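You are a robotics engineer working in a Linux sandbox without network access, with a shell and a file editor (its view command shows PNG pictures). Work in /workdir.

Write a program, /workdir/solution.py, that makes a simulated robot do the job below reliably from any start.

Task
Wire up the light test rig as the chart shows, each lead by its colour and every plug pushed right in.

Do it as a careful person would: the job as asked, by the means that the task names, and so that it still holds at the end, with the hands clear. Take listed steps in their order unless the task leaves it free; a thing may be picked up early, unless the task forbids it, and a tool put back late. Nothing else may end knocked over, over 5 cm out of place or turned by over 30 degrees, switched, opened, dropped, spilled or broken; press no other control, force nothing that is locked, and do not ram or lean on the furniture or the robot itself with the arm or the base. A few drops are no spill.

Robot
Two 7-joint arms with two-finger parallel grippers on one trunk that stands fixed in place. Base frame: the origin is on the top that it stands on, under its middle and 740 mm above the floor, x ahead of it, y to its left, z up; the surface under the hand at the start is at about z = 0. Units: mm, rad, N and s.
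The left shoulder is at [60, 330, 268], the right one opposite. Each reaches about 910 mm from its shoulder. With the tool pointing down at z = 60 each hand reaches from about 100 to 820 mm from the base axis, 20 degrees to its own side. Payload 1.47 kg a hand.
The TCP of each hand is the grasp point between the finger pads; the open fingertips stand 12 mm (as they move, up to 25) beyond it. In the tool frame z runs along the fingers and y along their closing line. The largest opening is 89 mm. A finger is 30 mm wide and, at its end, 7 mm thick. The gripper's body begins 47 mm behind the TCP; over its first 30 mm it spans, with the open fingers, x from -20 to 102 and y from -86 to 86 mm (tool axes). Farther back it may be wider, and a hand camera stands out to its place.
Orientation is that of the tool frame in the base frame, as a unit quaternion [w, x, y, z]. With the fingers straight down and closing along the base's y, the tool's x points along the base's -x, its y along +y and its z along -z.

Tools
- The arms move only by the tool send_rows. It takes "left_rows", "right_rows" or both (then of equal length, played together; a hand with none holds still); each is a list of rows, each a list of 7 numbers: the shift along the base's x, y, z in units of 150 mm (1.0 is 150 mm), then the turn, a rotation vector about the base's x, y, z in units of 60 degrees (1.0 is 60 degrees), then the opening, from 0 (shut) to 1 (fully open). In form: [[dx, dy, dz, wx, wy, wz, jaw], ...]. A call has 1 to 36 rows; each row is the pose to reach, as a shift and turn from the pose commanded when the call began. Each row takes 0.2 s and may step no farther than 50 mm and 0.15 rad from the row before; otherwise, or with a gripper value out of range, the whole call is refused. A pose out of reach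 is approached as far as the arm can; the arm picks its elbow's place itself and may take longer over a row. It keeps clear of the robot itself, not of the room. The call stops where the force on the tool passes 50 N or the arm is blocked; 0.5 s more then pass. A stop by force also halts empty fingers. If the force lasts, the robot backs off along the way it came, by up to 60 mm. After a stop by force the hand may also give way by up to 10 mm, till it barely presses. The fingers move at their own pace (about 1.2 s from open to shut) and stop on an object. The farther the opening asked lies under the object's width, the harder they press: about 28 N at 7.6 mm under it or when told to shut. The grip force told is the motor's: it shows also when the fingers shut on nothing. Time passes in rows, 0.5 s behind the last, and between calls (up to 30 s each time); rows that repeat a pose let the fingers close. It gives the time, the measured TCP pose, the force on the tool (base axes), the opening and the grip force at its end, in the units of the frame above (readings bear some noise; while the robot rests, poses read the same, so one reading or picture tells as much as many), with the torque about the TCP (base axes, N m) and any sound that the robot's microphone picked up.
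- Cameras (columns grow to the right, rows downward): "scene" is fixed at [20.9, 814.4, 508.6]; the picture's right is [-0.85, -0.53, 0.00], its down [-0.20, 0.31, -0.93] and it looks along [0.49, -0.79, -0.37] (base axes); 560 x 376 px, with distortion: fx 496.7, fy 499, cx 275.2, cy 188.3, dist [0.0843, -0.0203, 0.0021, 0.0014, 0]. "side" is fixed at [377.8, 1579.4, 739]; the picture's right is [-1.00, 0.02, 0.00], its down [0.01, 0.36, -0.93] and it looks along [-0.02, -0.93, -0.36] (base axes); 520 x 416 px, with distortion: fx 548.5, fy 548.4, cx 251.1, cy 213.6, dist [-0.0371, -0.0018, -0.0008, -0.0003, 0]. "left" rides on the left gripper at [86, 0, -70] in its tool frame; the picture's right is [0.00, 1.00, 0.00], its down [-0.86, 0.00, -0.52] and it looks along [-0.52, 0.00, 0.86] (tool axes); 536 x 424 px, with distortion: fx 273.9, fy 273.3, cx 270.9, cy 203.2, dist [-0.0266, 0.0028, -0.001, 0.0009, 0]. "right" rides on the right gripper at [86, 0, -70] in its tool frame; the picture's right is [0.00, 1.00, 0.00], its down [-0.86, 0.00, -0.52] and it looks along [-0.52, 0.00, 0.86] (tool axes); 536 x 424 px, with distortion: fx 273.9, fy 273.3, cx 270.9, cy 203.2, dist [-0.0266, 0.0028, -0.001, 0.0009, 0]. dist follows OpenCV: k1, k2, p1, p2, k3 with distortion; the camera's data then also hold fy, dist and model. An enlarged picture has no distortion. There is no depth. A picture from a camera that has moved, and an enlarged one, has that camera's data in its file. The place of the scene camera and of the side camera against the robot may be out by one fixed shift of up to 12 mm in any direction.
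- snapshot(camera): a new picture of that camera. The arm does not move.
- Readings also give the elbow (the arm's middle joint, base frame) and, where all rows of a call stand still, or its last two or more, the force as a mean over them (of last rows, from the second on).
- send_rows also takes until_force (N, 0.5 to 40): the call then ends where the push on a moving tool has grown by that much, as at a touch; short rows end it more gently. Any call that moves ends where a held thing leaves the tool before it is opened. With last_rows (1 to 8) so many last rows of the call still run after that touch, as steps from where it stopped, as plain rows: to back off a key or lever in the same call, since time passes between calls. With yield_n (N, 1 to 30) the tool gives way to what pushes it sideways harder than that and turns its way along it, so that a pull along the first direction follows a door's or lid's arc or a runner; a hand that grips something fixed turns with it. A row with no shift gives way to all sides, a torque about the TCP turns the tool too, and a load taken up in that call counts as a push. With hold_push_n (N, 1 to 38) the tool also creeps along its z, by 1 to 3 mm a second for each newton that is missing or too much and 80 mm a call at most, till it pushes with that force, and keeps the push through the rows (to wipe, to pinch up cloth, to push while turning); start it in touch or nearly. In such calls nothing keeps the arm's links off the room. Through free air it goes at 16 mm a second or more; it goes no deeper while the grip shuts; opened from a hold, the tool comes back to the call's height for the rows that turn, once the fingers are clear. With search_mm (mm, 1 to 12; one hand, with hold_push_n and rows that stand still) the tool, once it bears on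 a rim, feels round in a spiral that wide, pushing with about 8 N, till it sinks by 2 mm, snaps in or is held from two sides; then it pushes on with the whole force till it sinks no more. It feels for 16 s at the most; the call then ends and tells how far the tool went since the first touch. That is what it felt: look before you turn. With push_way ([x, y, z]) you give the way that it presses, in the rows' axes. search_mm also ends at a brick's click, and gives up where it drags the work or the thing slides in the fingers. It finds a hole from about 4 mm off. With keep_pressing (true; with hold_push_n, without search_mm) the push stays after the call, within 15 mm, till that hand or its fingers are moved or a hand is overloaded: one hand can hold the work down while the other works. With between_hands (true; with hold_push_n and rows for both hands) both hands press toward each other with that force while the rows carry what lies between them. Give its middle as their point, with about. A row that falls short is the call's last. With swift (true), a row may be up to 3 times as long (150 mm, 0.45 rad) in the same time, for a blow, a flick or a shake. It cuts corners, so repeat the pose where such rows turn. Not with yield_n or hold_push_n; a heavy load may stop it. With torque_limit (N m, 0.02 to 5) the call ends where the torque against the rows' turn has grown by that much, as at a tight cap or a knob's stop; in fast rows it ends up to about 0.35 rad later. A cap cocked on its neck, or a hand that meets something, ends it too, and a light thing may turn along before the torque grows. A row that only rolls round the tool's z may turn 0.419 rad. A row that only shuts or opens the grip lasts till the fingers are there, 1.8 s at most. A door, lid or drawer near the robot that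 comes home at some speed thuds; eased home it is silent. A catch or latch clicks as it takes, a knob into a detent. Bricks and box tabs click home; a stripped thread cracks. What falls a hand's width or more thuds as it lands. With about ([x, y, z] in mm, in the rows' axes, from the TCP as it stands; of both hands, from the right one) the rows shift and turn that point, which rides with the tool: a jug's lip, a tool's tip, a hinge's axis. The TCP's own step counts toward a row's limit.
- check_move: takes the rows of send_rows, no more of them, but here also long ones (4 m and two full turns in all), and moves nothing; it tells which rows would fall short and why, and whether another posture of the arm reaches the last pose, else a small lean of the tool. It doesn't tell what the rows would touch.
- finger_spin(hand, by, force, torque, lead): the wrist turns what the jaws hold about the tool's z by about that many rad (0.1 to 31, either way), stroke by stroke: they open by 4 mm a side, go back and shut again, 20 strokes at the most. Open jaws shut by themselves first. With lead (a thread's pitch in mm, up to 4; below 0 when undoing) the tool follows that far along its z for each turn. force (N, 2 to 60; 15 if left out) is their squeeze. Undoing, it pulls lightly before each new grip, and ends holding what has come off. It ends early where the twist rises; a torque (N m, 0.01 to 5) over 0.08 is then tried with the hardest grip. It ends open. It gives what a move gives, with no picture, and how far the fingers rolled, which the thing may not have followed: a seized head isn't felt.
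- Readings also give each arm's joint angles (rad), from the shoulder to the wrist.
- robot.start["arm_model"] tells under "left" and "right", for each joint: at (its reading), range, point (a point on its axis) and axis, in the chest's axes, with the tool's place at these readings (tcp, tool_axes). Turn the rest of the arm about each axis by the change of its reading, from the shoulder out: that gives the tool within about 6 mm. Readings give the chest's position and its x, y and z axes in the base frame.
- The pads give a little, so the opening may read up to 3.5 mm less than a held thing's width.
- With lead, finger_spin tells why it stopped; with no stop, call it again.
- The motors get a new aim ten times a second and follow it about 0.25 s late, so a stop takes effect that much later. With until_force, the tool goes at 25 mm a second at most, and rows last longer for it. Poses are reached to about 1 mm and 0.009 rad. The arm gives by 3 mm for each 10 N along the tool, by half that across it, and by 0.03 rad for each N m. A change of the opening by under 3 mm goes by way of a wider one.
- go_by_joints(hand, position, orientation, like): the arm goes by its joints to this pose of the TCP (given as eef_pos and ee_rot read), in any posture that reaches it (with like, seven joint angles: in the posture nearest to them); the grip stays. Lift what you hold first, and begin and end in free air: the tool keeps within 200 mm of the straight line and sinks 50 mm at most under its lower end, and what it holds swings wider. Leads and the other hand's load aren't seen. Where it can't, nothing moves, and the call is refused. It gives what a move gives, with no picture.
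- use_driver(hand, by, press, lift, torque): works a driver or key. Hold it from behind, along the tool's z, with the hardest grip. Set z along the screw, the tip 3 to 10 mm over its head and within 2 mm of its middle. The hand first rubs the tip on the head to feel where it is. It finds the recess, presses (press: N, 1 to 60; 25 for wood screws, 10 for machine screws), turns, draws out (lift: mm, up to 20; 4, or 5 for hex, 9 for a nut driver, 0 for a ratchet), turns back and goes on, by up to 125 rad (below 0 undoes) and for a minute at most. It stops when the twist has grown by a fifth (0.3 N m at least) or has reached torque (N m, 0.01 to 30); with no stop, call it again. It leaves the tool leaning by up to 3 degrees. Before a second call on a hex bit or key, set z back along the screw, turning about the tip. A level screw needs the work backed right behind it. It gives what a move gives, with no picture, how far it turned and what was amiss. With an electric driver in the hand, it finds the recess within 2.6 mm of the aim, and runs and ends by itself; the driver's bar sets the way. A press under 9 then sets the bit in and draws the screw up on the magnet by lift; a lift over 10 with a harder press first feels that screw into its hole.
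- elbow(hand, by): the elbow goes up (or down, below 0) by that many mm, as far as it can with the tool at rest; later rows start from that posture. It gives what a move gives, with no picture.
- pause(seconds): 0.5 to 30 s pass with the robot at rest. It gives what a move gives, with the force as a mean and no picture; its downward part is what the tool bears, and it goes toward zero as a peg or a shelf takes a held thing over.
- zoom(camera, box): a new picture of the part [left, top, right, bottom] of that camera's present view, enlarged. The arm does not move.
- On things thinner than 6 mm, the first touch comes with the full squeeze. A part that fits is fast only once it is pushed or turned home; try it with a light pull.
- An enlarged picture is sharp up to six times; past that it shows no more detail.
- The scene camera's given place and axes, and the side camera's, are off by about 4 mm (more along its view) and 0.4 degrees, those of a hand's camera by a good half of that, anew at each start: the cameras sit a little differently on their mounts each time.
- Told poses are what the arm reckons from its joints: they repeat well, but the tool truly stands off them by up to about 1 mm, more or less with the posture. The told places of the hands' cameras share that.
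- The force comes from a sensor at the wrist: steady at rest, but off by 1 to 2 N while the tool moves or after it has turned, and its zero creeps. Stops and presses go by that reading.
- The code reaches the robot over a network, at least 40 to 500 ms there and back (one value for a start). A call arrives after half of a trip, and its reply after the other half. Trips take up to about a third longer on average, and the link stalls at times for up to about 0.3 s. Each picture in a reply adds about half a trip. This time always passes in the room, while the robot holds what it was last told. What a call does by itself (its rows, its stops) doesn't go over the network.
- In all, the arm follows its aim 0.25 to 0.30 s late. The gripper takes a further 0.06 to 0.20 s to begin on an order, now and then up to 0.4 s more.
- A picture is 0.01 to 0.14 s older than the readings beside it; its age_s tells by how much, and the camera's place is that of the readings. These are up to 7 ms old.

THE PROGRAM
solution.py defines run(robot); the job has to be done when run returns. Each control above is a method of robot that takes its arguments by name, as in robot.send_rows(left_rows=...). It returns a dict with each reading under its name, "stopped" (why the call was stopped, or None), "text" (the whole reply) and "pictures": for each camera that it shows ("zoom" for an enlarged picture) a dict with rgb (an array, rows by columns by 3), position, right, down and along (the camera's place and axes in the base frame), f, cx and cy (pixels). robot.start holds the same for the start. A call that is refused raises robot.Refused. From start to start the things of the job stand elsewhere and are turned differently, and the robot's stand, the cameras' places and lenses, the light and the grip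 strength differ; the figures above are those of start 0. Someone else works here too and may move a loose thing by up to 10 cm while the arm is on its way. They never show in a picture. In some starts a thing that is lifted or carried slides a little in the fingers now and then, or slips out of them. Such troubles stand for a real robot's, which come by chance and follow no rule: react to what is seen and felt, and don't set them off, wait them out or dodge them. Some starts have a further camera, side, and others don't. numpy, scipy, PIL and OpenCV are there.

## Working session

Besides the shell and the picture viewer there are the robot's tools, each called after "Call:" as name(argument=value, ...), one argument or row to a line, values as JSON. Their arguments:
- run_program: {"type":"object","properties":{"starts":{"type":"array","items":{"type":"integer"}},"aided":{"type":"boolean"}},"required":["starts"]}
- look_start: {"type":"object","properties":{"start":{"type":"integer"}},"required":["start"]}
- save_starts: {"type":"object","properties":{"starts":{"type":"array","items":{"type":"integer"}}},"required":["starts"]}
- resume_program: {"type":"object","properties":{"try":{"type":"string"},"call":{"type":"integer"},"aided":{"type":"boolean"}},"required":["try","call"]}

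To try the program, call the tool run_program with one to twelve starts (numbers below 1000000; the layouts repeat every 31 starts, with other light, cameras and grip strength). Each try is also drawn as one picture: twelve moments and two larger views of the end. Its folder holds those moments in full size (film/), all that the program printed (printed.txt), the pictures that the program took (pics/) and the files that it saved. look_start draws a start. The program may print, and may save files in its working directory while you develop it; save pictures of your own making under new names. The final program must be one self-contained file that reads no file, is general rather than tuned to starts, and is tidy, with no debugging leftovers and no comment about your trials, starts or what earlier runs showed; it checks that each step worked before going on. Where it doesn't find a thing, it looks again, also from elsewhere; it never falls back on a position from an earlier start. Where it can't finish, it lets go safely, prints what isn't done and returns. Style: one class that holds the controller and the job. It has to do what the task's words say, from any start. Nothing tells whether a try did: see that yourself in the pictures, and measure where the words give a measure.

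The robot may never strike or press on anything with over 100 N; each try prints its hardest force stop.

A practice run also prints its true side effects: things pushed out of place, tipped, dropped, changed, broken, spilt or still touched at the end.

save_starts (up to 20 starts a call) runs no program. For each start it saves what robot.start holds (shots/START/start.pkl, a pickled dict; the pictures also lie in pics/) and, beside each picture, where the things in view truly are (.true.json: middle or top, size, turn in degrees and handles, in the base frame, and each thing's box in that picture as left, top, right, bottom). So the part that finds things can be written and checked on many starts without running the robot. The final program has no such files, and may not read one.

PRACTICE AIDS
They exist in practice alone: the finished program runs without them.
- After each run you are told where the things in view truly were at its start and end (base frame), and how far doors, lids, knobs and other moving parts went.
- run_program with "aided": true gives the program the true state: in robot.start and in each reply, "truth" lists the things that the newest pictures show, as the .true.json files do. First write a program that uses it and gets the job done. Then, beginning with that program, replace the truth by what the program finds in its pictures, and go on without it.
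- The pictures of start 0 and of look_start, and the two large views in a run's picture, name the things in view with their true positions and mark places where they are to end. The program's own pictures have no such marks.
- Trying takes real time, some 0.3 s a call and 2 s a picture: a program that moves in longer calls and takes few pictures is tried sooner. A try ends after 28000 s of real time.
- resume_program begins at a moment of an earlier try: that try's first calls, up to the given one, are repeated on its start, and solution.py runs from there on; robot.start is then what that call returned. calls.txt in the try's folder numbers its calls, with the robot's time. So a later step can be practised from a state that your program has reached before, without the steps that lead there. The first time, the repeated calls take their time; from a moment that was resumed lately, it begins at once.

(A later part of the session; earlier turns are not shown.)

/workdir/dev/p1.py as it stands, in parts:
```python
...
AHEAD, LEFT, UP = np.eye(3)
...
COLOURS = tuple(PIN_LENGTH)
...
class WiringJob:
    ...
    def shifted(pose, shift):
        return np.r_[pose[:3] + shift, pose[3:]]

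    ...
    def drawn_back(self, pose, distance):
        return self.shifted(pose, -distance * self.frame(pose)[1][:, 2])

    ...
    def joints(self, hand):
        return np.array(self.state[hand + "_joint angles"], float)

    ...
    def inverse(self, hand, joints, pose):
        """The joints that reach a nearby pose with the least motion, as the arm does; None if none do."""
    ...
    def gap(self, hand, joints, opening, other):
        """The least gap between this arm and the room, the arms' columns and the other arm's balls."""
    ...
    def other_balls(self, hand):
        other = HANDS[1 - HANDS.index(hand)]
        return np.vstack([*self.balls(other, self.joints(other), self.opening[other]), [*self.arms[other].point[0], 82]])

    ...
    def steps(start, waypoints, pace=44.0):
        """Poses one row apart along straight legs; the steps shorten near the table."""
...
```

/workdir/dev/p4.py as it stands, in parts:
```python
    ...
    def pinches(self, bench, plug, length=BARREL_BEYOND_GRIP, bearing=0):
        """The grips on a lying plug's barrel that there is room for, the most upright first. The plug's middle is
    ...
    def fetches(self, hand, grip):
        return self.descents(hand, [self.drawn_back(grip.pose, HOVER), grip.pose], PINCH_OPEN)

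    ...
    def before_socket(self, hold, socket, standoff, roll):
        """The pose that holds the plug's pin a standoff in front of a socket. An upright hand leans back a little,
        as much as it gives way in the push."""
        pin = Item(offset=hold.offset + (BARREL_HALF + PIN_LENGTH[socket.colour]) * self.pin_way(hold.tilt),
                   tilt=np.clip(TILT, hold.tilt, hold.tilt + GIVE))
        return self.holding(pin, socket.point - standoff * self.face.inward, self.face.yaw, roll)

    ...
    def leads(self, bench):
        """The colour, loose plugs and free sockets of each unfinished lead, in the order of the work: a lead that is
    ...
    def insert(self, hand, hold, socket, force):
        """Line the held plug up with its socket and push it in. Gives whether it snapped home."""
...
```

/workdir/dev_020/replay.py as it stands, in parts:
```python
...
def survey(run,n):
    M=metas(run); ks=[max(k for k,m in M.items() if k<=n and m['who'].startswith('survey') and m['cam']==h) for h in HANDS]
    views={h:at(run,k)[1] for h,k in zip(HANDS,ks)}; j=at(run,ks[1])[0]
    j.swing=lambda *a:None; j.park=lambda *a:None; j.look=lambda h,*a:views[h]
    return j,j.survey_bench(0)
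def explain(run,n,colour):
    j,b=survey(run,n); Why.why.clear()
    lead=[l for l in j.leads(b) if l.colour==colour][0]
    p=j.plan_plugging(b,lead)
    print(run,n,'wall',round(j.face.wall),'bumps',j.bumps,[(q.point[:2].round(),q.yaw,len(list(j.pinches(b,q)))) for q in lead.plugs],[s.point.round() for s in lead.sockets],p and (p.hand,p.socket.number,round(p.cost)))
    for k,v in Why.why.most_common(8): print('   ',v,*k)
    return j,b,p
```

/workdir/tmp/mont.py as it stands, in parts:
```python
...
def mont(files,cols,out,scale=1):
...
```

Call:
run_program(
  starts=[31,35,38,46,63,65,68,70,73,74,75,76],
  aided=false,
)

```text
start 31: the program ran to its end; ended at 1683 s after 824 calls; force stops 0; side effects: none; picture: runs/021_start31/film.png
truly, at the start (base frame, mm): red lead middle [250.0, -282.0, 3.0]; red plug middle [225.0, -178.0, 7.0], turned 2.0 degrees; red plug middle [265.0, -175.0, 7.0], turned 3.0 degrees; yellow lead middle [316.0, 85.0, 3.0]; yellow plug middle [315.0, -22.0, 7.0], turned 10.0 degrees; yellow plug middle [354.0, -15.0, 7.0], turned -160.0 degrees; blue lead middle [378.0, -256.0, 3.0]; blue plug middle [363.0, -148.0, 7.0], turned 179.0 degrees; blue plug middle [403.0, -150.0, 7.0], turned -3.0 degrees; black lead middle [188.0, 113.0, 2.0]; black plug middle [229.0, -50.0, 7.0], turned 21.0 degrees; black plug middle [266.0, -36.0, 7.0], turned 21.0 degrees; cartridge fuse middle [373.0, 454.0, 19.0], turned -90.0 degrees; cartridge fuse middle [328.0, 454.0, 19.0], turned -90.0 degrees; red link plug middle [275.0, 458.0, 26.0], turned -90.0 degrees; red link plug middle [225.0, 458.0, 26.0], turned -90.0 degrees
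truly, at the end (base frame, mm): red lead middle [343.0, 236.0, 24.0]; red plug middle [440.0, 310.0, 42.0], turned 130.0 degrees; red plug middle [441.0, 160.0, 43.0], turned 96.0 degrees; yellow lead middle [345.0, 20.0, 23.0]; yellow plug middle [441.0, -60.0, 42.0], turned -84.0 degrees; yellow plug middle [441.0, 100.0, 42.0], turned 82.0 degrees; blue lead middle [294.0, -134.0, 13.0]; blue plug middle [443.0, -180.0, 42.0], turned 85.0 degrees; blue plug middle [260.0, -183.0, 7.0], turned 85.0 degrees; black lead middle [227.0, 84.0, 10.0]; black plug middle [246.0, -20.0, 7.0], turned -80.0 degrees; black plug middle [443.0, 40.0, 42.0], turned -91.0 degrees
Not done: the blue plug is not in socket 9 from the left.
Not done: the black plug is not in socket 10 from the left.

start 35: the program ran to its end; ended at 1636 s after 791 calls; force stops 0; side effects: none; picture: runs/021_start35/film.png
truly, at the start (base frame, mm): red lead middle [354.0, -122.0, 3.0]; red plug middle [336.0, -36.0, 7.0], turned -149.0 degrees; red plug middle [370.0, -16.0, 7.0], turned 31.0 degrees; yellow lead middle [377.0, 187.0, 3.0]; yellow plug middle [312.0, 102.0, 7.0], turned -27.0 degrees; yellow plug middle [347.0, 84.0, 7.0], turned 163.0 degrees; blue lead middle [417.0, -208.0, 3.0]; blue plug middle [378.0, -113.0, 7.0], turned -156.0 degrees; blue plug middle [414.0, -97.0, 7.0], turned 24.0 degrees; black lead middle [207.0, 115.0, 2.0]; black plug middle [246.0, -49.0, 7.0], turned 20.0 degrees; black plug middle [283.0, -36.0, 7.0], turned 20.0 degrees; cartridge fuse middle [374.0, 454.0, 19.0], turned -90.0 degrees; cartridge fuse middle [329.0, 454.0, 19.0], turned -90.0 degrees; red link plug middle [275.0, 458.0, 26.0], turned -90.0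 degrees; red link plug middle [225.0, 458.0, 26.0], turned -90.0 degrees
truly, at the end (base frame, mm): red lead middle [349.0, 252.0, 24.0]; red plug middle [441.0, 310.0, 42.0], turned -109.0 degrees; red plug middle [441.0, 160.0, 42.0], turned 94.0 degrees; yellow lead middle [345.0, 23.0, 23.0]; yellow plug middle [441.0, -60.0, 42.0], turned -88.0 degrees; yellow plug middle [441.0, 100.0, 42.0], turned -60.0 degrees; blue lead middle [351.0, -242.0, 21.0]; blue plug middle [443.0, -290.0, 42.0], turned -91.0 degrees; blue plug middle [443.0, -180.0, 42.0], turned 101.0 degrees; black lead middle [227.0, -29.0, 10.0]; black plug middle [290.0, -190.0, 7.0], turned -96.0 degrees; black plug middle [443.0, 40.0, 42.0], turned -83.0 degrees
Not done: the black plug is not in socket 10 from the left.

start 38: the program ran to its end; ended at 599 s after 329 calls; force stops 0; side effects: none; picture: runs/021_start38/film.png
truly, at the start (base frame, mm): red lead middle [181.0, -155.0, 3.0]; red plug middle [175.0, -48.0, 7.0], turned -8.0 degrees; red plug middle [215.0, -54.0, 7.0], turned -8.0 degrees; yellow lead middle [418.0, 285.0, 3.0]; yellow plug middle [382.0, 190.0, 7.0], turned -20.0 degrees; yellow plug middle [420.0, 176.0, 7.0], turned -10.0 degrees; blue lead middle [417.0, -199.0, 3.0]; blue plug middle [378.0, -100.0, 7.0], turned -163.0 degrees; blue plug middle [416.0, -88.0, 7.0], turned 17.0 degrees; black lead middle [310.0, 146.0, 2.0]; black plug middle [315.0, -22.0, 7.0], turned 9.0 degrees; black plug middle [354.0, -16.0, 7.0], turned 8.0 degrees
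truly, at the end (base frame, mm): red lead middle [343.0, 236.0, 23.0]; red plug middle [441.0, 310.0, 42.0], turned 80.0 degrees; red plug middle [441.0, 160.0, 42.0], turned 90.0 degrees; yellow lead middle [349.0, 8.0, 23.0]; yellow plug middle [441.0, -60.0, 42.0], turned 86.0 degrees; yellow plug middle [441.0, 100.0, 42.0], turned 92.0 degrees; blue lead middle [345.0, -234.0, 30.0]; blue plug middle [443.0, -180.0, 42.0], turned -90.0 degrees; blue plug middle [443.0, -290.0, 42.0], turned 90.0 degrees; black lead middle [360.0, -124.0, 29.0]; black plug middle [443.0, 40.0, 42.0], turned -89.0 degrees; black plug middle [443.0, -350.0, 42.0], turned -103.0 degrees

start 46: the program ran to its end; ended at 103 s after 88 calls; force stops 0; side effects: none; picture: runs/021_start46/film.png
truly, at the start (base frame, mm): red lead middle [100.0, -179.0, 3.0]; red plug middle [93.0, -73.0, 7.0], turned -8.0 degrees; red plug middle [133.0, -77.0, 7.0], turned -7.0 degrees; yellow lead middle [284.0, 110.0, 3.0]; yellow plug middle [255.0, 7.0, 7.0], turned -5.0 degrees; yellow plug middle [295.0, 4.0, 7.0], turned 177.0 degrees; blue lead middle [273.0, -281.0, 3.0]; blue plug middle [273.0, -172.0, 7.0], turned 171.0 degrees; blue plug middle [313.0, -179.0, 7.0], turned -11.0 degrees; black lead middle [206.0, 77.0, 2.0]; black plug middle [197.0, -60.0, 7.0], turned -39.0 degrees; black plug middle [229.0, -85.0, 7.0], turned -39.0 degrees; cartridge fuse middle [274.0, 454.0, 19.0], turned -90.0 degrees
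truly, at the end (base frame, mm): red lead middle [100.0, -179.0, 3.0]; red plug middle [93.0, -73.0, 7.0], turned -8.0 degrees; red plug middle [133.0, -77.0, 7.0], turned -7.0 degrees; yellow lead middle [284.0, 110.0, 3.0]; yellow plug middle [255.0, 7.0, 7.0], turned -5.0 degrees; yellow plug middle [295.0, 4.0, 7.0], turned 177.0 degrees; blue lead middle [273.0, -281.0, 3.0]; blue plug middle [273.0, -172.0, 7.0], turned 171.0 degrees; blue plug middle [313.0, -179.0, 7.0], turned -11.0 degrees; black lead middle [206.0, 77.0, 2.0]; black plug middle [197.0, -60.0, 7.0], turned -39.0 degrees; black plug middle [229.0, -85.0, 7.0], turned -39.0 degrees
Setback: the arm fell short.
Setback: the arm fell short.
Setback: the arm fell short.
Setback: the arm fell short.
Setback: the arm fell short.
Setback: the arm fell short.
Setback: the arm fell short.
Setback: the arm fell short.
Setback: the arm fell short.
Setback: the arm fell short.
Setback: the arm fell short.
Setback: the arm fell short.
Setback: the arm fell short.
Setback: the arm fell short.
Setback: the arm fell short.
Setback: the arm fell short.
Setback: the arm fell short.
Setback: the arm fell short.
Setback: the arm fell short.
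Setback: the arm fell short.
Setback: the arm fell short.
Setback: the arm fell short.
Setback: the arm fell short.
Setback: the arm fell short.
Setback: the arm fell short.
Setback: the arm fell short.
Setback: the arm fell short.
Setback: the arm fell short.
Setback: the arm fell short.
Setback: the arm fell short.
Setback: the arm fell short.
Setback: the arm fell short.
Setback: the arm fell short.
Setback: the arm fell short.
Setback: the arm fell short.
Setback: the arm fell short.
Setback: the arm fell short.
Setback: the arm fell short.
Setback: the arm fell short.
Setback: the arm fell short.
Setback: the arm fell short.
Setback: the arm fell short.
Setback: the arm fell short.
Setback: the arm fell short.
Setback: the arm fell short.
Setback: the arm fell short.
Setback: the arm fell short.
Setback: the arm fell short.
Setback: the arm fell short.
Setback: the arm fell short.
Setback: the arm fell short.
Setback: the arm fell short.
Setback: the arm fell short.
Setback: the arm fell short.
Setback: the arm fell short.
Setback: the arm fell short.
Setback: the arm fell short.
Setback: the arm fell short.
Setback: the arm fell short.
Setback: the arm fell short.
Not done: the red plug is not in socket 1 from the left.
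Not done: the red plug is not in socket 3 from the left.
Not done: the yellow plug is not in socket 4 from the left.
Not done: the black plug is not in socket 5 from the left.
Not done: the yellow plug is not in socket 6 from the left.
Not done: the blue plug is not in socket 8 from the left.
Not done: the blue plug is not in socket 9 from the left.
Not done: the black plug is not in socket 10 from the left.

start 63: the program ran to its end; ended at 1438 s after 793 calls; force stops 0; side effects: none; picture: runs/021_start63/film.png
truly, at the start (base frame, mm): red lead middle [191.0, -208.0, 3.0]; red plug middle [210.0, -102.0, 7.0], turned -22.0 degrees; red plug middle [248.0, -117.0, 7.0], turned -21.0 degrees; yellow lead middle [413.0, 216.0, 3.0]; yellow plug middle [359.0, 126.0, 7.0], turned -25.0 degrees; yellow plug middle [395.0, 109.0, 7.0], turned -24.0 degrees; blue lead middle [301.0, -199.0, 3.0]; blue plug middle [345.0, -99.0, 7.0], turned 147.0 degrees; blue plug middle [378.0, -122.0, 7.0], turned -35.0 degrees; black lead middle [275.0, 208.0, 2.0]; black plug middle [306.0, 42.0, 7.0], turned 17.0 degrees; black plug middle [344.0, 54.0, 7.0], turned 17.0 degrees; cartridge fuse middle [374.0, 454.0, 19.0], turned -90.0 degrees; cartridge fuse middle [329.0, 454.0, 19.0], turned -90.0 degrees
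truly, at the end (base frame, mm): red lead middle [344.0, 235.0, 22.0]; red plug middle [441.0, 310.0, 42.0], turned -96.0 degrees; red plug middle [441.0, 160.0, 43.0], turned 107.0 degrees; yellow lead middle [348.0, 20.0, 30.0]; yellow plug middle [441.0, 100.0, 43.0], turned -31.0 degrees; yellow plug middle [441.0, -60.0, 42.0], turned 89.0 degrees; blue lead middle [340.0, -236.0, 23.0]; blue plug middle [443.0, -180.0, 42.0], turned -90.0 degrees; blue plug middle [443.0, -290.0, 42.0], turned 92.0 degrees; black lead middle [229.0, 42.0, 9.0]; black plug middle [443.0, 40.0, 42.0], turned -92.0 degrees; black plug middle [287.0, 173.0, 7.0], turned 94.0 degrees
Not done: the black plug is not in socket 10 from the left.

start 65: the program ran to its end; ended at 424 s after 243 calls; force stops 0; side effects: none; picture: runs/021_start65/film.png
truly, at the start (base frame, mm): red lead middle [262.0, -234.0, 3.0]; red plug middle [208.0, -141.0, 7.0], turned 18.0 degrees; red plug middle [246.0, -128.0, 7.0], turned 19.0 degrees; yellow lead middle [383.0, 87.0, 3.0]; yellow plug middle [376.0, -20.0, 7.0], turned 7.0 degrees; yellow plug middle [415.0, -15.0, 7.0], turned -163.0 degrees; blue lead middle [385.0, -259.0, 3.0]; blue plug middle [312.0, -178.0, 7.0], turned -147.0 degrees; blue plug middle [347.0, -157.0, 7.0], turned 31.0 degrees; black lead middle [224.0, 249.0, 2.0]; black plug middle [261.0, 96.0, 7.0], turned 15.0 degrees; black plug middle [300.0, 106.0, 7.0], turned 15.0 degrees
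truly, at the end (base frame, mm): red lead middle [343.0, 187.0, 23.0]; red plug middle [441.0, 260.0, 42.0], turned -93.0 degrees; red plug middle [440.0, 110.0, 43.0], turned 114.0 degrees; yellow lead middle [346.0, -30.0, 21.0]; yellow plug middle [441.0, -110.0, 42.0], turned 67.0 degrees; yellow plug middle [441.0, 50.0, 42.0], turned 86.0 degrees; blue lead middle [370.0, -295.0, 31.0]; blue plug middle [443.0, -230.0, 42.0], turned -96.0 degrees; blue plug middle [443.0, -340.0, 42.0], turned 94.0 degrees; black lead middle [322.0, -213.0, 17.0]; black plug middle [443.0, -400.0, 42.0], turned 89.0 degrees; black plug middle [443.0, -10.0, 42.0], turned -89.0 degrees

start 68: the program ran to its end; ended at 543 s after 275 calls; force stops 0; side effects: none; picture: runs/021_start68/film.png
truly, at the start (base frame, mm): red lead middle [268.0, -383.0, 3.0]; red plug middle [248.0, -277.0, 7.0], turned -1.0 degrees; red plug middle [288.0, -278.0, 7.0], turned 0.0 degrees; yellow lead middle [339.0, 40.0, 3.0]; yellow plug middle [349.0, -67.0, 7.0], turned 16.0 degrees; yellow plug middle [387.0, -56.0, 7.0], turned -154.0 degrees; blue lead middle [387.0, -317.0, 3.0]; blue plug middle [355.0, -213.0, 7.0], turned -172.0 degrees; blue plug middle [395.0, -208.0, 7.0], turned 6.0 degrees; black lead middle [257.0, 59.0, 2.0]; black plug middle [227.0, -106.0, 7.0], turned -4.0 degrees; black plug middle [266.0, -109.0, 7.0], turned -4.0 degrees; cartridge fuse middle [374.0, 354.0, 19.0], turned -90.0 degrees; cartridge fuse middle [329.0, 354.0, 19.0], turned -90.0 degrees; red link plug middle [275.0, 358.0, 26.0], turned -90.0 degrees; red link plug middle [225.0, 358.0, 26.0], turned -90.0 degrees
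truly, at the end (base frame, mm): red lead middle [346.0, 146.0, 23.0]; red plug middle [441.0, 210.0, 42.0], turned -158.0 degrees; red plug middle [441.0, 60.0, 42.0], turned 95.0 degrees; yellow lead middle [376.0, -76.0, 30.0]; yellow plug middle [441.0, -160.0, 42.0], turned 83.0 degrees; yellow plug middle [441.0, 0.0, 42.0], turned 86.0 degrees; blue lead middle [349.0, -336.0, 21.0]; blue plug middle [443.0, -390.0, 42.0], turned -90.0 degrees; blue plug middle [443.0, -280.0, 42.0], turned 92.0 degrees; black lead middle [316.0, -254.0, 19.0]; black plug middle [443.0, -450.0, 42.0], turned 89.0 degrees; black plug middle [443.0, -60.0, 42.0], turned 70.0 degrees
Setback: something is in the fingers' way beside the red plug.
Setback: something is in the fingers' way beside the red plug.
Setback: something is in the fingers' way beside the red plug.
Setback: no safe way for the right arm.

start 70: the program ran to its end; ended at 607 s after 291 calls; force stops 0; side effects: none; picture: runs/021_start70/film.png
truly, at the start (base frame, mm): red lead middle [118.0, -173.0, 3.0]; red plug middle [85.0, -71.0, 7.0], turned 6.0 degrees; red plug middle [125.0, -66.0, 7.0], turned 7.0 degrees; yellow lead middle [349.0, 230.0, 3.0]; yellow plug middle [305.0, 133.0, 7.0], turned -14.0 degrees; yellow plug middle [344.0, 123.0, 7.0], turned 176.0 degrees; blue lead middle [289.0, -258.0, 3.0]; blue plug middle [268.0, -151.0, 7.0], turned -178.0 degrees; blue plug middle [308.0, -151.0, 7.0], turned 0.0 degrees; black lead middle [220.0, 159.0, 2.0]; black plug middle [187.0, 11.0, 7.0], turned -33.0 degrees; black plug middle [221.0, -10.0, 7.0], turned -33.0 degrees; cartridge fuse middle [323.0, 404.0, 19.0], turned -90.0 degrees; cartridge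 fuse middle [278.0, 404.0, 19.0], turned -90.0 degrees; red link plug middle [225.0, 408.0, 26.0], turned -90.0 degrees
truly, at the end (base frame, mm): red lead middle [293.0, 187.0, 24.0]; red plug middle [391.0, 260.0, 42.0], turned -108.0 degrees; red plug middle [391.0, 110.0, 42.0], turned 92.0 degrees; yellow lead middle [295.0, -31.0, 21.0]; yellow plug middle [391.0, -110.0, 42.0], turned 65.0 degrees; yellow plug middle [391.0, 50.0, 42.0], turned 90.0 degrees; blue lead middle [292.0, -292.0, 23.0]; blue plug middle [393.0, -230.0, 42.0], turned -92.0 degrees; blue plug middle [393.0, -340.0, 42.0], turned -87.0 degrees; black lead middle [267.0, -218.0, 16.0]; black plug middle [393.0, -400.0, 42.0], turned 92.0 degrees; black plug middle [393.0, -10.0, 42.0], turned 85.0 degrees
Setback: something is in the fingers' way beside the black plug.

start 73: the program ran to its end; ended at 605 s after 277 calls; force stops 0; side effects: none; picture: runs/021_start73/film.png
truly, at the start (base frame, mm): red lead middle [225.0, -292.0, 3.0]; red plug middle [214.0, -185.0, 7.0], turned -6.0 degrees; red plug middle [254.0, -189.0, 7.0], turned -5.0 degrees; yellow lead middle [333.0, 135.0, 4.0]; yellow plug middle [350.0, 27.0, 7.0], turned -161.0 degrees; yellow plug middle [386.0, 47.0, 7.0], turned -159.0 degrees; blue lead middle [387.0, -284.0, 3.0]; blue plug middle [374.0, -176.0, 7.0], turned 178.0 degrees; blue plug middle [414.0, -179.0, 7.0], turned -4.0 degrees; black lead middle [289.0, 148.0, 3.0]; black plug middle [190.0, 11.0, 7.0], turned -30.0 degrees; black plug middle [227.0, -9.0, 7.0], turned -29.0 degrees
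truly, at the end (base frame, mm): red lead middle [343.0, 186.0, 24.0]; red plug middle [441.0, 260.0, 42.0], turned -98.0 degrees; red plug middle [441.0, 110.0, 42.0], turned 95.0 degrees; yellow lead middle [347.0, -26.0, 21.0]; yellow plug middle [441.0, -110.0, 42.0], turned -81.0 degrees; yellow plug middle [441.0, 50.0, 42.0], turned -81.0 degrees; blue lead middle [349.0, -285.0, 21.0]; blue plug middle [443.0, -340.0, 42.0], turned 88.0 degrees; blue plug middle [443.0, -230.0, 42.0], turned 91.0 degrees; black lead middle [343.0, -206.0, 21.0]; black plug middle [443.0, -400.0, 42.0], turned -91.0 degrees; black plug middle [443.0, -10.0, 42.0], turned 91.0 degrees
Setback: something is in the fingers' way beside the yellow plug.
Setback: something is in the fingers' way beside the yellow plug.

start 74: the program ran to its end; ended at 635 s after 311 calls; force stops 0; side effects: none; picture: runs/021_start74/film.png
truly, at the start (base frame, mm): red lead middle [327.0, -111.0, 3.0]; red plug middle [302.0, -7.0, 7.0], turned 2.0 degrees; red plug middle [342.0, -5.0, 7.0], turned 3.0 degrees; yellow lead middle [341.0, 198.0, 3.0]; yellow plug middle [388.0, 102.0, 7.0], turned 37.0 degrees; yellow plug middle [420.0, 126.0, 7.0], turned -133.0 degrees; blue lead middle [421.0, -227.0, 3.0]; blue plug middle [400.0, -123.0, 7.0], turned -172.0 degrees; blue plug middle [440.0, -118.0, 7.0], turned 8.0 degrees; black lead middle [247.0, 273.0, 2.0]; black plug middle [182.0, 117.0, 7.0], turned -16.0 degrees; black plug middle [220.0, 106.0, 7.0], turned -16.0 degrees; cartridge fuse middle [373.0, 454.0, 19.0], turned -90.0 degrees; cartridge fuse middle [328.0, 454.0, 19.0], turned -90.0 degrees; red link plug middle [275.0, 458.0, 26.0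], turned -90.0 degrees; red link plug middle [225.0, 458.0, 26.0], turned -90.0 degrees
truly, at the end (base frame, mm): red lead middle [343.0, 236.0, 23.0]; red plug middle [441.0, 310.0, 42.0], turned 74.0 degrees; red plug middle [441.0, 160.0, 42.0], turned 93.0 degrees; yellow lead middle [393.0, -14.0, 23.0]; yellow plug middle [441.0, 100.0, 42.0], turned 88.0 degrees; yellow plug middle [441.0, -60.0, 42.0], turned 89.0 degrees; blue lead middle [348.0, -238.0, 21.0]; blue plug middle [443.0, -290.0, 42.0], turned -89.0 degrees; blue plug middle [443.0, -180.0, 42.0], turned -92.0 degrees; black lead middle [316.0, -155.0, 17.0]; black plug middle [443.0, -350.0, 42.0], turned 94.0 degrees; black plug middle [443.0, 40.0, 42.0], turned 91.0 degrees

start 75: the program ran to its end; ended at 742 s after 361 calls; force stops 0; side effects: none; picture: runs/021_start75/film.png
truly, at the start (base frame, mm): red lead middle [273.0, -309.0, 3.0]; red plug middle [195.0, -235.0, 7.0], turned 35.0 degrees; red plug middle [228.0, -212.0, 7.0], turned 35.0 degrees; yellow lead middle [307.0, 49.0, 3.0]; yellow plug middle [295.0, -57.0, 7.0], turned 5.0 degrees; yellow plug middle [335.0, -54.0, 7.0], turned -165.0 degrees; blue lead middle [374.0, -282.0, 5.0]; blue plug middle [328.0, -192.0, 7.0], turned -149.0 degrees; blue plug middle [362.0, -171.0, 7.0], turned -148.0 degrees; black lead middle [241.0, 30.0, 2.0]; black plug middle [227.0, -137.0, 7.0], turned 2.0 degrees; black plug middle [267.0, -136.0, 7.0], turned 2.0 degrees
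truly, at the end (base frame, mm): red lead middle [293.0, 187.0, 23.0]; red plug middle [391.0, 260.0, 42.0], turned 96.0 degrees; red plug middle [391.0, 110.0, 42.0], turned 91.0 degrees; yellow lead middle [316.0, -45.0, 27.0]; yellow plug middle [391.0, -110.0, 42.0], turned 83.0 degrees; yellow plug middle [391.0, 50.0, 42.0], turned 90.0 degrees; blue lead middle [302.0, -292.0, 22.0]; blue plug middle [393.0, -340.0, 42.0], turned 89.0 degrees; blue plug middle [393.0, -230.0, 42.0], turned 90.0 degrees; black lead middle [320.0, -153.0, 24.0]; black plug middle [393.0, -400.0, 42.0], turned -90.0 degrees; black plug middle [393.0, -10.0, 43.0], turned 95.0 degrees
Setback: something is in the fingers' way beside the black plug.
Setback: something is in the fingers' way beside the black lead.
Setback: the black plug is not where it was seen.
Setback: the black plug is not where it was seen.

start 76: the program ran to its end; ended at 556 s after 295 calls; force stops 0; side effects: none; picture: runs/021_start76/film.png
truly, at the start (base frame, mm): red lead middle [126.0, -55.0, 3.0]; red plug middle [168.0, 44.0, 7.0], turned -35.0 degrees; red plug middle [201.0, 21.0, 7.0], turned -34.0 degrees; yellow lead middle [367.0, 236.0, 3.0]; yellow plug middle [360.0, 131.0, 7.0], turned 6.0 degrees; yellow plug middle [400.0, 133.0, 7.0], turned -179.0 degrees; blue lead middle [422.0, -135.0, 3.0]; blue plug middle [397.0, -37.0, 7.0], turned -159.0 degrees; blue plug middle [434.0, -23.0, 7.0], turned 21.0 degrees; black lead middle [340.0, 331.0, 3.0]; black plug middle [247.0, 188.0, 7.0], turned -27.0 degrees; black plug middle [283.0, 176.0, 7.0], turned 162.0 degrees; red link plug middle [275.0, 558.0, 26.0], turned -90.0 degrees; cartridge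 fuse middle [374.0, 554.0, 19.0], turned -90.0 degrees; cartridge fuse middle [329.0, 554.0, 19.0], turned -90.0 degrees; red link plug middle [225.0, 558.0, 26.0], turned -90.0 degrees
truly, at the end (base frame, mm): red lead middle [346.0, 345.0, 22.0]; red plug middle [441.0, 410.0, 42.0], turned 90.0 degrees; red plug middle [441.0, 260.0, 43.0], turned 96.0 degrees; yellow lead middle [356.0, 108.0, 25.0]; yellow plug middle [441.0, 200.0, 42.0], turned 77.0 degrees; yellow plug middle [441.0, 40.0, 43.0], turned 83.0 degrees; blue lead middle [350.0, -139.0, 31.0]; blue plug middle [443.0, -190.0, 42.0], turned 89.0 degrees; blue plug middle [443.0, -80.0, 42.0], turned 90.0 degrees; black lead middle [314.0, -57.0, 15.0]; black plug middle [443.0, -250.0, 42.0], turned 90.0 degrees; black plug middle [443.0, 140.0, 42.0], turned 79.0 degrees
Setback: something is in the fingers' way beside the red plug.
```

```bash
cd /workdir && python3 dev/sum.py 021 31 | sed -n '6,11p' | cut -c1-170; python3 - <<'EOF'
exec(open('dev/replay.py').read())
import re
for run,c in (('021_start31','blue'),('021_start35','black'),('021_start63','black')):
    L=open(f'runs/{run}/log.txt').read(); n=[int(x) for x in re.findall(r'#(\d+) [^\n]*\n   \* bench',L)][-3]
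    j,b,p=explain(run,n,c)
EOF
grep -m1 -B6 -A7 "SETBACK" runs/021_start46/log.txt | cut -c1-250
```

```text
#99 plan left blue [363 -150 6] [362 -157 7 85 6 0] 8 19 z7.5 #105 hoist [404.0 -152.0 6.9] [275.0 -150.3 0.00] 86.92 H70/-0.9 S72 PT16.8(0.17 1.3)
#118 clear left blue [332 -188 6] [327 -182 7 -50 6 0] (7 0) 0 z7.5
#132 clear left blue [285 -155 6] [279 -150 7 -35 6 0] (7 0) 0 z7.5
#146 clear left blue [228 -186 6] [232 -190 7 -45 6 0] (-6 0) 0 z7.5
#160 clear left blue [255 -161 6] [249 -156 7 -35 6 0] (7 0) 0 z7.5
#176 clear left blue [287 -125 6] [280 -123 7 -10 6 0] (7 0) 0 z7.5
021_start31 778 wall -583 bumps 0 [(array([ 286., -150.]), np.float64(0.0), 7)] [array([ 456., -290.,   42.])] None
    5 right route_to_socket limit3 (200, -160, 80, 0)
    4 right route_to_socket limit3 (220, -180, 80, 0)
    2 right route_to_socket limit6 (400, -340, 80, 0)
    2 right route_to_socket ik (400, -240, 80, 0)
    2 right route_to_socket limit6 (400, -280, 100, 0)
    2 right route_to_socket limit3 (260, -220, 120, 0)
    2 right route_to_socket limit6 (240, -240, 140, 0)
    2 right route_to_socket limit3 (240, -180, 80, 0)
021_start35 751 wall -582 bumps 0 [(array([ 278., -190.]), np.float64(-55.0), 7)] [array([ 454., -350.,   42.])] None
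    6 right route_to_socket limit3 (220, -200, 80, -40)
    5 right route_to_socket limit3 (200, -180, 80, -60)
    4 right route_to_socket limit6 (400, -400, 80, 0)
    4 right route_to_socket ik (400, -300, 80, 0)
    4 right route_to_socket limit3 (260, -240, 100, -40)
    2 left descents limit6 (260, -140, 180, -60)
    2 right route_to_socket ik (400, -400, 80, 0)
    2 right route_to_socket limit3 (260, -220, 120, -40)
021_start63 753 wall -592 bumps 0 [(array([287., 151.]), np.float64(0.0), 7)] [array([ 455., -350.,   42.])] None
    3 right route_to_socket room (240, -120, 140, 0)
    2 left route_to_socket swing (320, -120, 120, 0)
    2 right route_to_socket limit6 (400, -400, 80, 0)
    2 right route_to_socket limit6 (400, -300, 80, 0)
    2 right route_to_socket limit6 (380, -320, 100, 0)
    2 right route_to_socket limit6 (380, -240, 100, 0)
    2 right route_to_socket limit6 (400, -200, 120, 0)
    2 right route_to_socket room (300, -120, 140, 0)
#26 zoom left survey_bench 
#27 zoom right survey_bench 
   * bench (red [131.0 -80.0] 85.00 1.58) (yellow [293.0 2.5] -95.00 1.56) (blue [312.5 -183.5] 80.00 1.50) (blue [272.0 -177.5] 80.00 1.49) (red [92.0 -75.5] 85.00 1.49) (yellow [254.0 5.5] -95.00 1.47) (black [228.5 -89.0] -130.00 1.23) (black [198
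   * plan left red [92.0 -75.5 6.9] [91.4 -82.5 7.5 85.0 6.0 0.00] 1 26.44
#28 t=43.9 (86) left swing n=0 [81.2 -16.3 549.0 84.8 -0.3 -0.18] F[-0.3 -0.4 -0.20] w88.8 q[1.3 -0.10 0.20 1.1 0.00 2.1 -0.20] 
#29 t=46.6 (90) left  n=11 [89.7 -81.1 174.6 85.0 5.1 -0.02] F[-0.4 0.00 0.10] w24.4 q[1.3 -0.10 0.20 2.2 0.00 1.1 -0.20] 
   * SETBACK the arm fell short
#30 t=47.5 (90) left park<let_go n=11 [89.5 -81.5 174.9 85.0 4.9 0.05] F[-0.4 0.20 -0.3] w24.4 q[1.3 -0.10 0.20 2.2 0.00 1.1 -0.20] 
   * SETBACK the arm fell short
#31 t=48.5 (91) left park<let_go n=11 [89.5 -81.5 174.9 85.0 4.9 0.05] F[-0.5 0.00 -0.4] w24.4 q[1.3 -0.10 0.20 2.2 0.00 1.1 -0.20] 
   * SETBACK the arm fell short
#32 t=49.5 (92) left park<let_go n=11 [89.5 -81.5 174.9 85.0 4.9 0.05] F[-0.4 0.00 -0.20] w24.4 q[1.3 -0.10 0.20 2.2 0.00 1.1 -0.20] 
   * SETBACK the arm fell short
#33 t=50.4 (93) left park<let_go n=11 [89.5 -81.5 174.9 85.0 4.9 0.05] F[-0.4 -0.10 -0.5] w24.4 q[1.3 -0.10 0.20 2.2 0.00 1.1 -0.20] 
```

```bash
cd /workdir && cat > tmp/sk.py <<'EOF'
exec(open('dev/replay.py').read())
j,b=survey('021_start35',751); lead=[l for l in j.leads(b) if l.colour=='black'][0]; s=lead.sockets[0]; h='right'
plug=Item(colour='black',point=np.array([330,-150,6.9]),yaw=-20,score=1); b.covered={c:np.empty((0,3)) for c in COLOURS}; b.plugs=[]
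grip=next(j.pinches(b,plug))
for f in j.fetches(h,grip):
    print('ready',f.ready.round(1),f.joints.round(1))
    for roll in (0,-12,12,-24,24,-36,36):
        near,home=(j.before_socket(grip.hold,s,g,roll) for g in (6,-14)); above=j.shifted(near,32*UP-8*AHEAD); q=f.joints; p0=f.end; out=[]
        for goal in (j.drawn_back(p0,55),j.shifted(above,47*LEFT),above,near,home,home-[0,0,0,0,2.5,0]):
            for p in j.steps(p0,[goal]): q=q if q is None else j.inverse(h,q,p)
            p0=goal; out.append('-' if q is None else f'{q[6]:.2f}/{q[3]:.2f}/{j.gap(h,q,25,j.other_balls(h)):.0f}')
        print('  ',roll,*out, q if q is None else q.round(1))
EOF
python3 tmp/sk.py; ls runs/021_start46/film | head -20; python3 - <<'EOF'
import sys; sys.path.insert(0,'/workdir/tmp'); from mont import mont
import glob
fs=sorted(glob.glob('/workdir/runs/021_start46/film/*'))
mont(fs[-2:],2,'/workdir/tmp/a.png',0.8)
EOF
```

```text
ready [ 0.7 -0.1  0.   1.1  0.   2.1 -2.1] [ 0.6 -0.   0.   2.8 -0.3  0.3 -1.9]
   0 -2.00/2.82/110 -2.89/2.76/35 -3.02/2.76/35 - - - None
   -12 -2.00/2.82/110 -2.58/2.72/34 -2.69/2.74/35 -2.65/2.73/26 -2.68/2.67/6 -2.73/2.63/3 [ 0.3 -0.  -0.3  2.6 -0.5  0.5 -2.7]
   12 -2.00/2.82/110 - - - - - None
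   -24 -2.00/2.82/110 -2.34/2.65/34 -2.42/2.69/34 -2.33/2.67/22 -2.36/2.61/4 -2.41/2.58/1 [ 0.3  0.  -0.2  2.6 -0.7  0.7 -2.4]
   24 -2.00/2.82/110 - - - - - None
   -36 -2.00/2.82/110 -2.16/2.56/34 -2.21/2.63/34 -2.12/2.60/14 -2.15/2.54/-2 -2.19/2.51/-6 [ 0.4  0.1 -0.1  2.5 -0.9  0.8 -2.2]
   36 -2.00/2.82/110 - - - - - None
ready [-0.2 -0.2  0.9  1.1  0.   2.1 -2.1] [-0.4 -0.1  1.1  2.8  0.   0.3 -2.1]
   0 -2.39/2.81/94 - - - - - None
   -12 -2.39/2.81/94 -2.86/2.73/34 -2.99/2.77/35 -2.82/2.75/25 -2.75/2.67/6 -2.76/2.63/3 [-0.7 -0.   0.7  2.6 -0.4  0.5 -2.8]
   12 -2.39/2.81/94 - - - - - None
   -24 -2.39/2.81/94 -2.54/2.67/35 -2.66/2.73/35 -2.40/2.68/22 -2.33/2.60/4 -2.35/2.57/1 [-0.9  0.1  1.   2.6 -0.8  0.7 -2.4]
   24 -2.39/2.81/94 - - - - - None
   -36 -2.39/2.81/94 -2.20/2.57/34 -2.33/2.65/34 -2.04/2.58/14 -2.02/2.51/-2 -2.04/2.47/-6 [-0.9  0.3  1.1  2.5 -1.1  1.1 -2. ]
   36 -2.39/2.81/94 - - - - - None
ready [ 1.6 -0.2 -0.9  1.1  0.   2.1 -2.1] [ 1.5 -0.1 -0.9  2.8 -0.4  0.3 -1.8]
   0 -1.67/2.79/67 -2.45/2.71/-9 -2.56/2.70/-20 -2.54/2.69/-4 -2.56/2.63/-0 -2.59/2.59/-3 [ 1.4 -0.5 -1.6  2.6 -0.8  0.7 -2.6]
   -12 -1.67/2.79/67 -2.31/2.67/34 -2.39/2.70/14 -2.40/2.69/25 -2.48/2.64/6 -2.54/2.60/3 [ 1.5 -0.2 -1.5  2.6 -0.7  0.6 -2.5]
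   12 -1.67/2.79/67 -2.60/2.71/-45 -2.72/2.69/-50 -2.71/2.67/-48 -2.71/2.61/-50 -2.72/2.57/-52 [ 1.4 -0.7 -1.6  2.6 -0.8  0.7 -2.7]
   -24 -1.67/2.79/67 -2.20/2.62/34 -2.24/2.67/35 -2.27/2.66/22 -2.38/2.61/4 -2.48/2.59/1 [ 1.3  0.1 -1.2  2.6 -0.6  0.6 -2.5]
   24 -1.67/2.79/67 -2.75/2.70/-73 -2.87/2.65/-73 -2.87/2.63/-77 -2.85/2.57/-81 -2.87/2.53/-83 [ 1.3 -0.9 -1.7  2.5 -0.8  0.8 -2.9]
   -36 -1.67/2.79/67 -2.14/2.56/34 -2.14/2.62/35 -2.18/2.61/14 -2.26/2.56/-2 -2.32/2.53/-6 [ 1.3  0.2 -1.   2.5 -0.7  0.7 -2.3]
   36 -1.67/2.79/67 -2.89/2.66/-89 -3.00/2.59/-85 -3.01/2.56/-91 -2.99/2.50/-97 -3.00/2.47/-99 [ 1.3 -1.1 -1.7  2.5 -0.7  0.8 -3. ]
00_0s.png
01_12s.png
02_17s.png
03_31s.png
04_44s.png
05_49s.png
06_61s.png
07_67s.png
08_78s.png
09_90s.png
10_95s.png
11_103s.png
```

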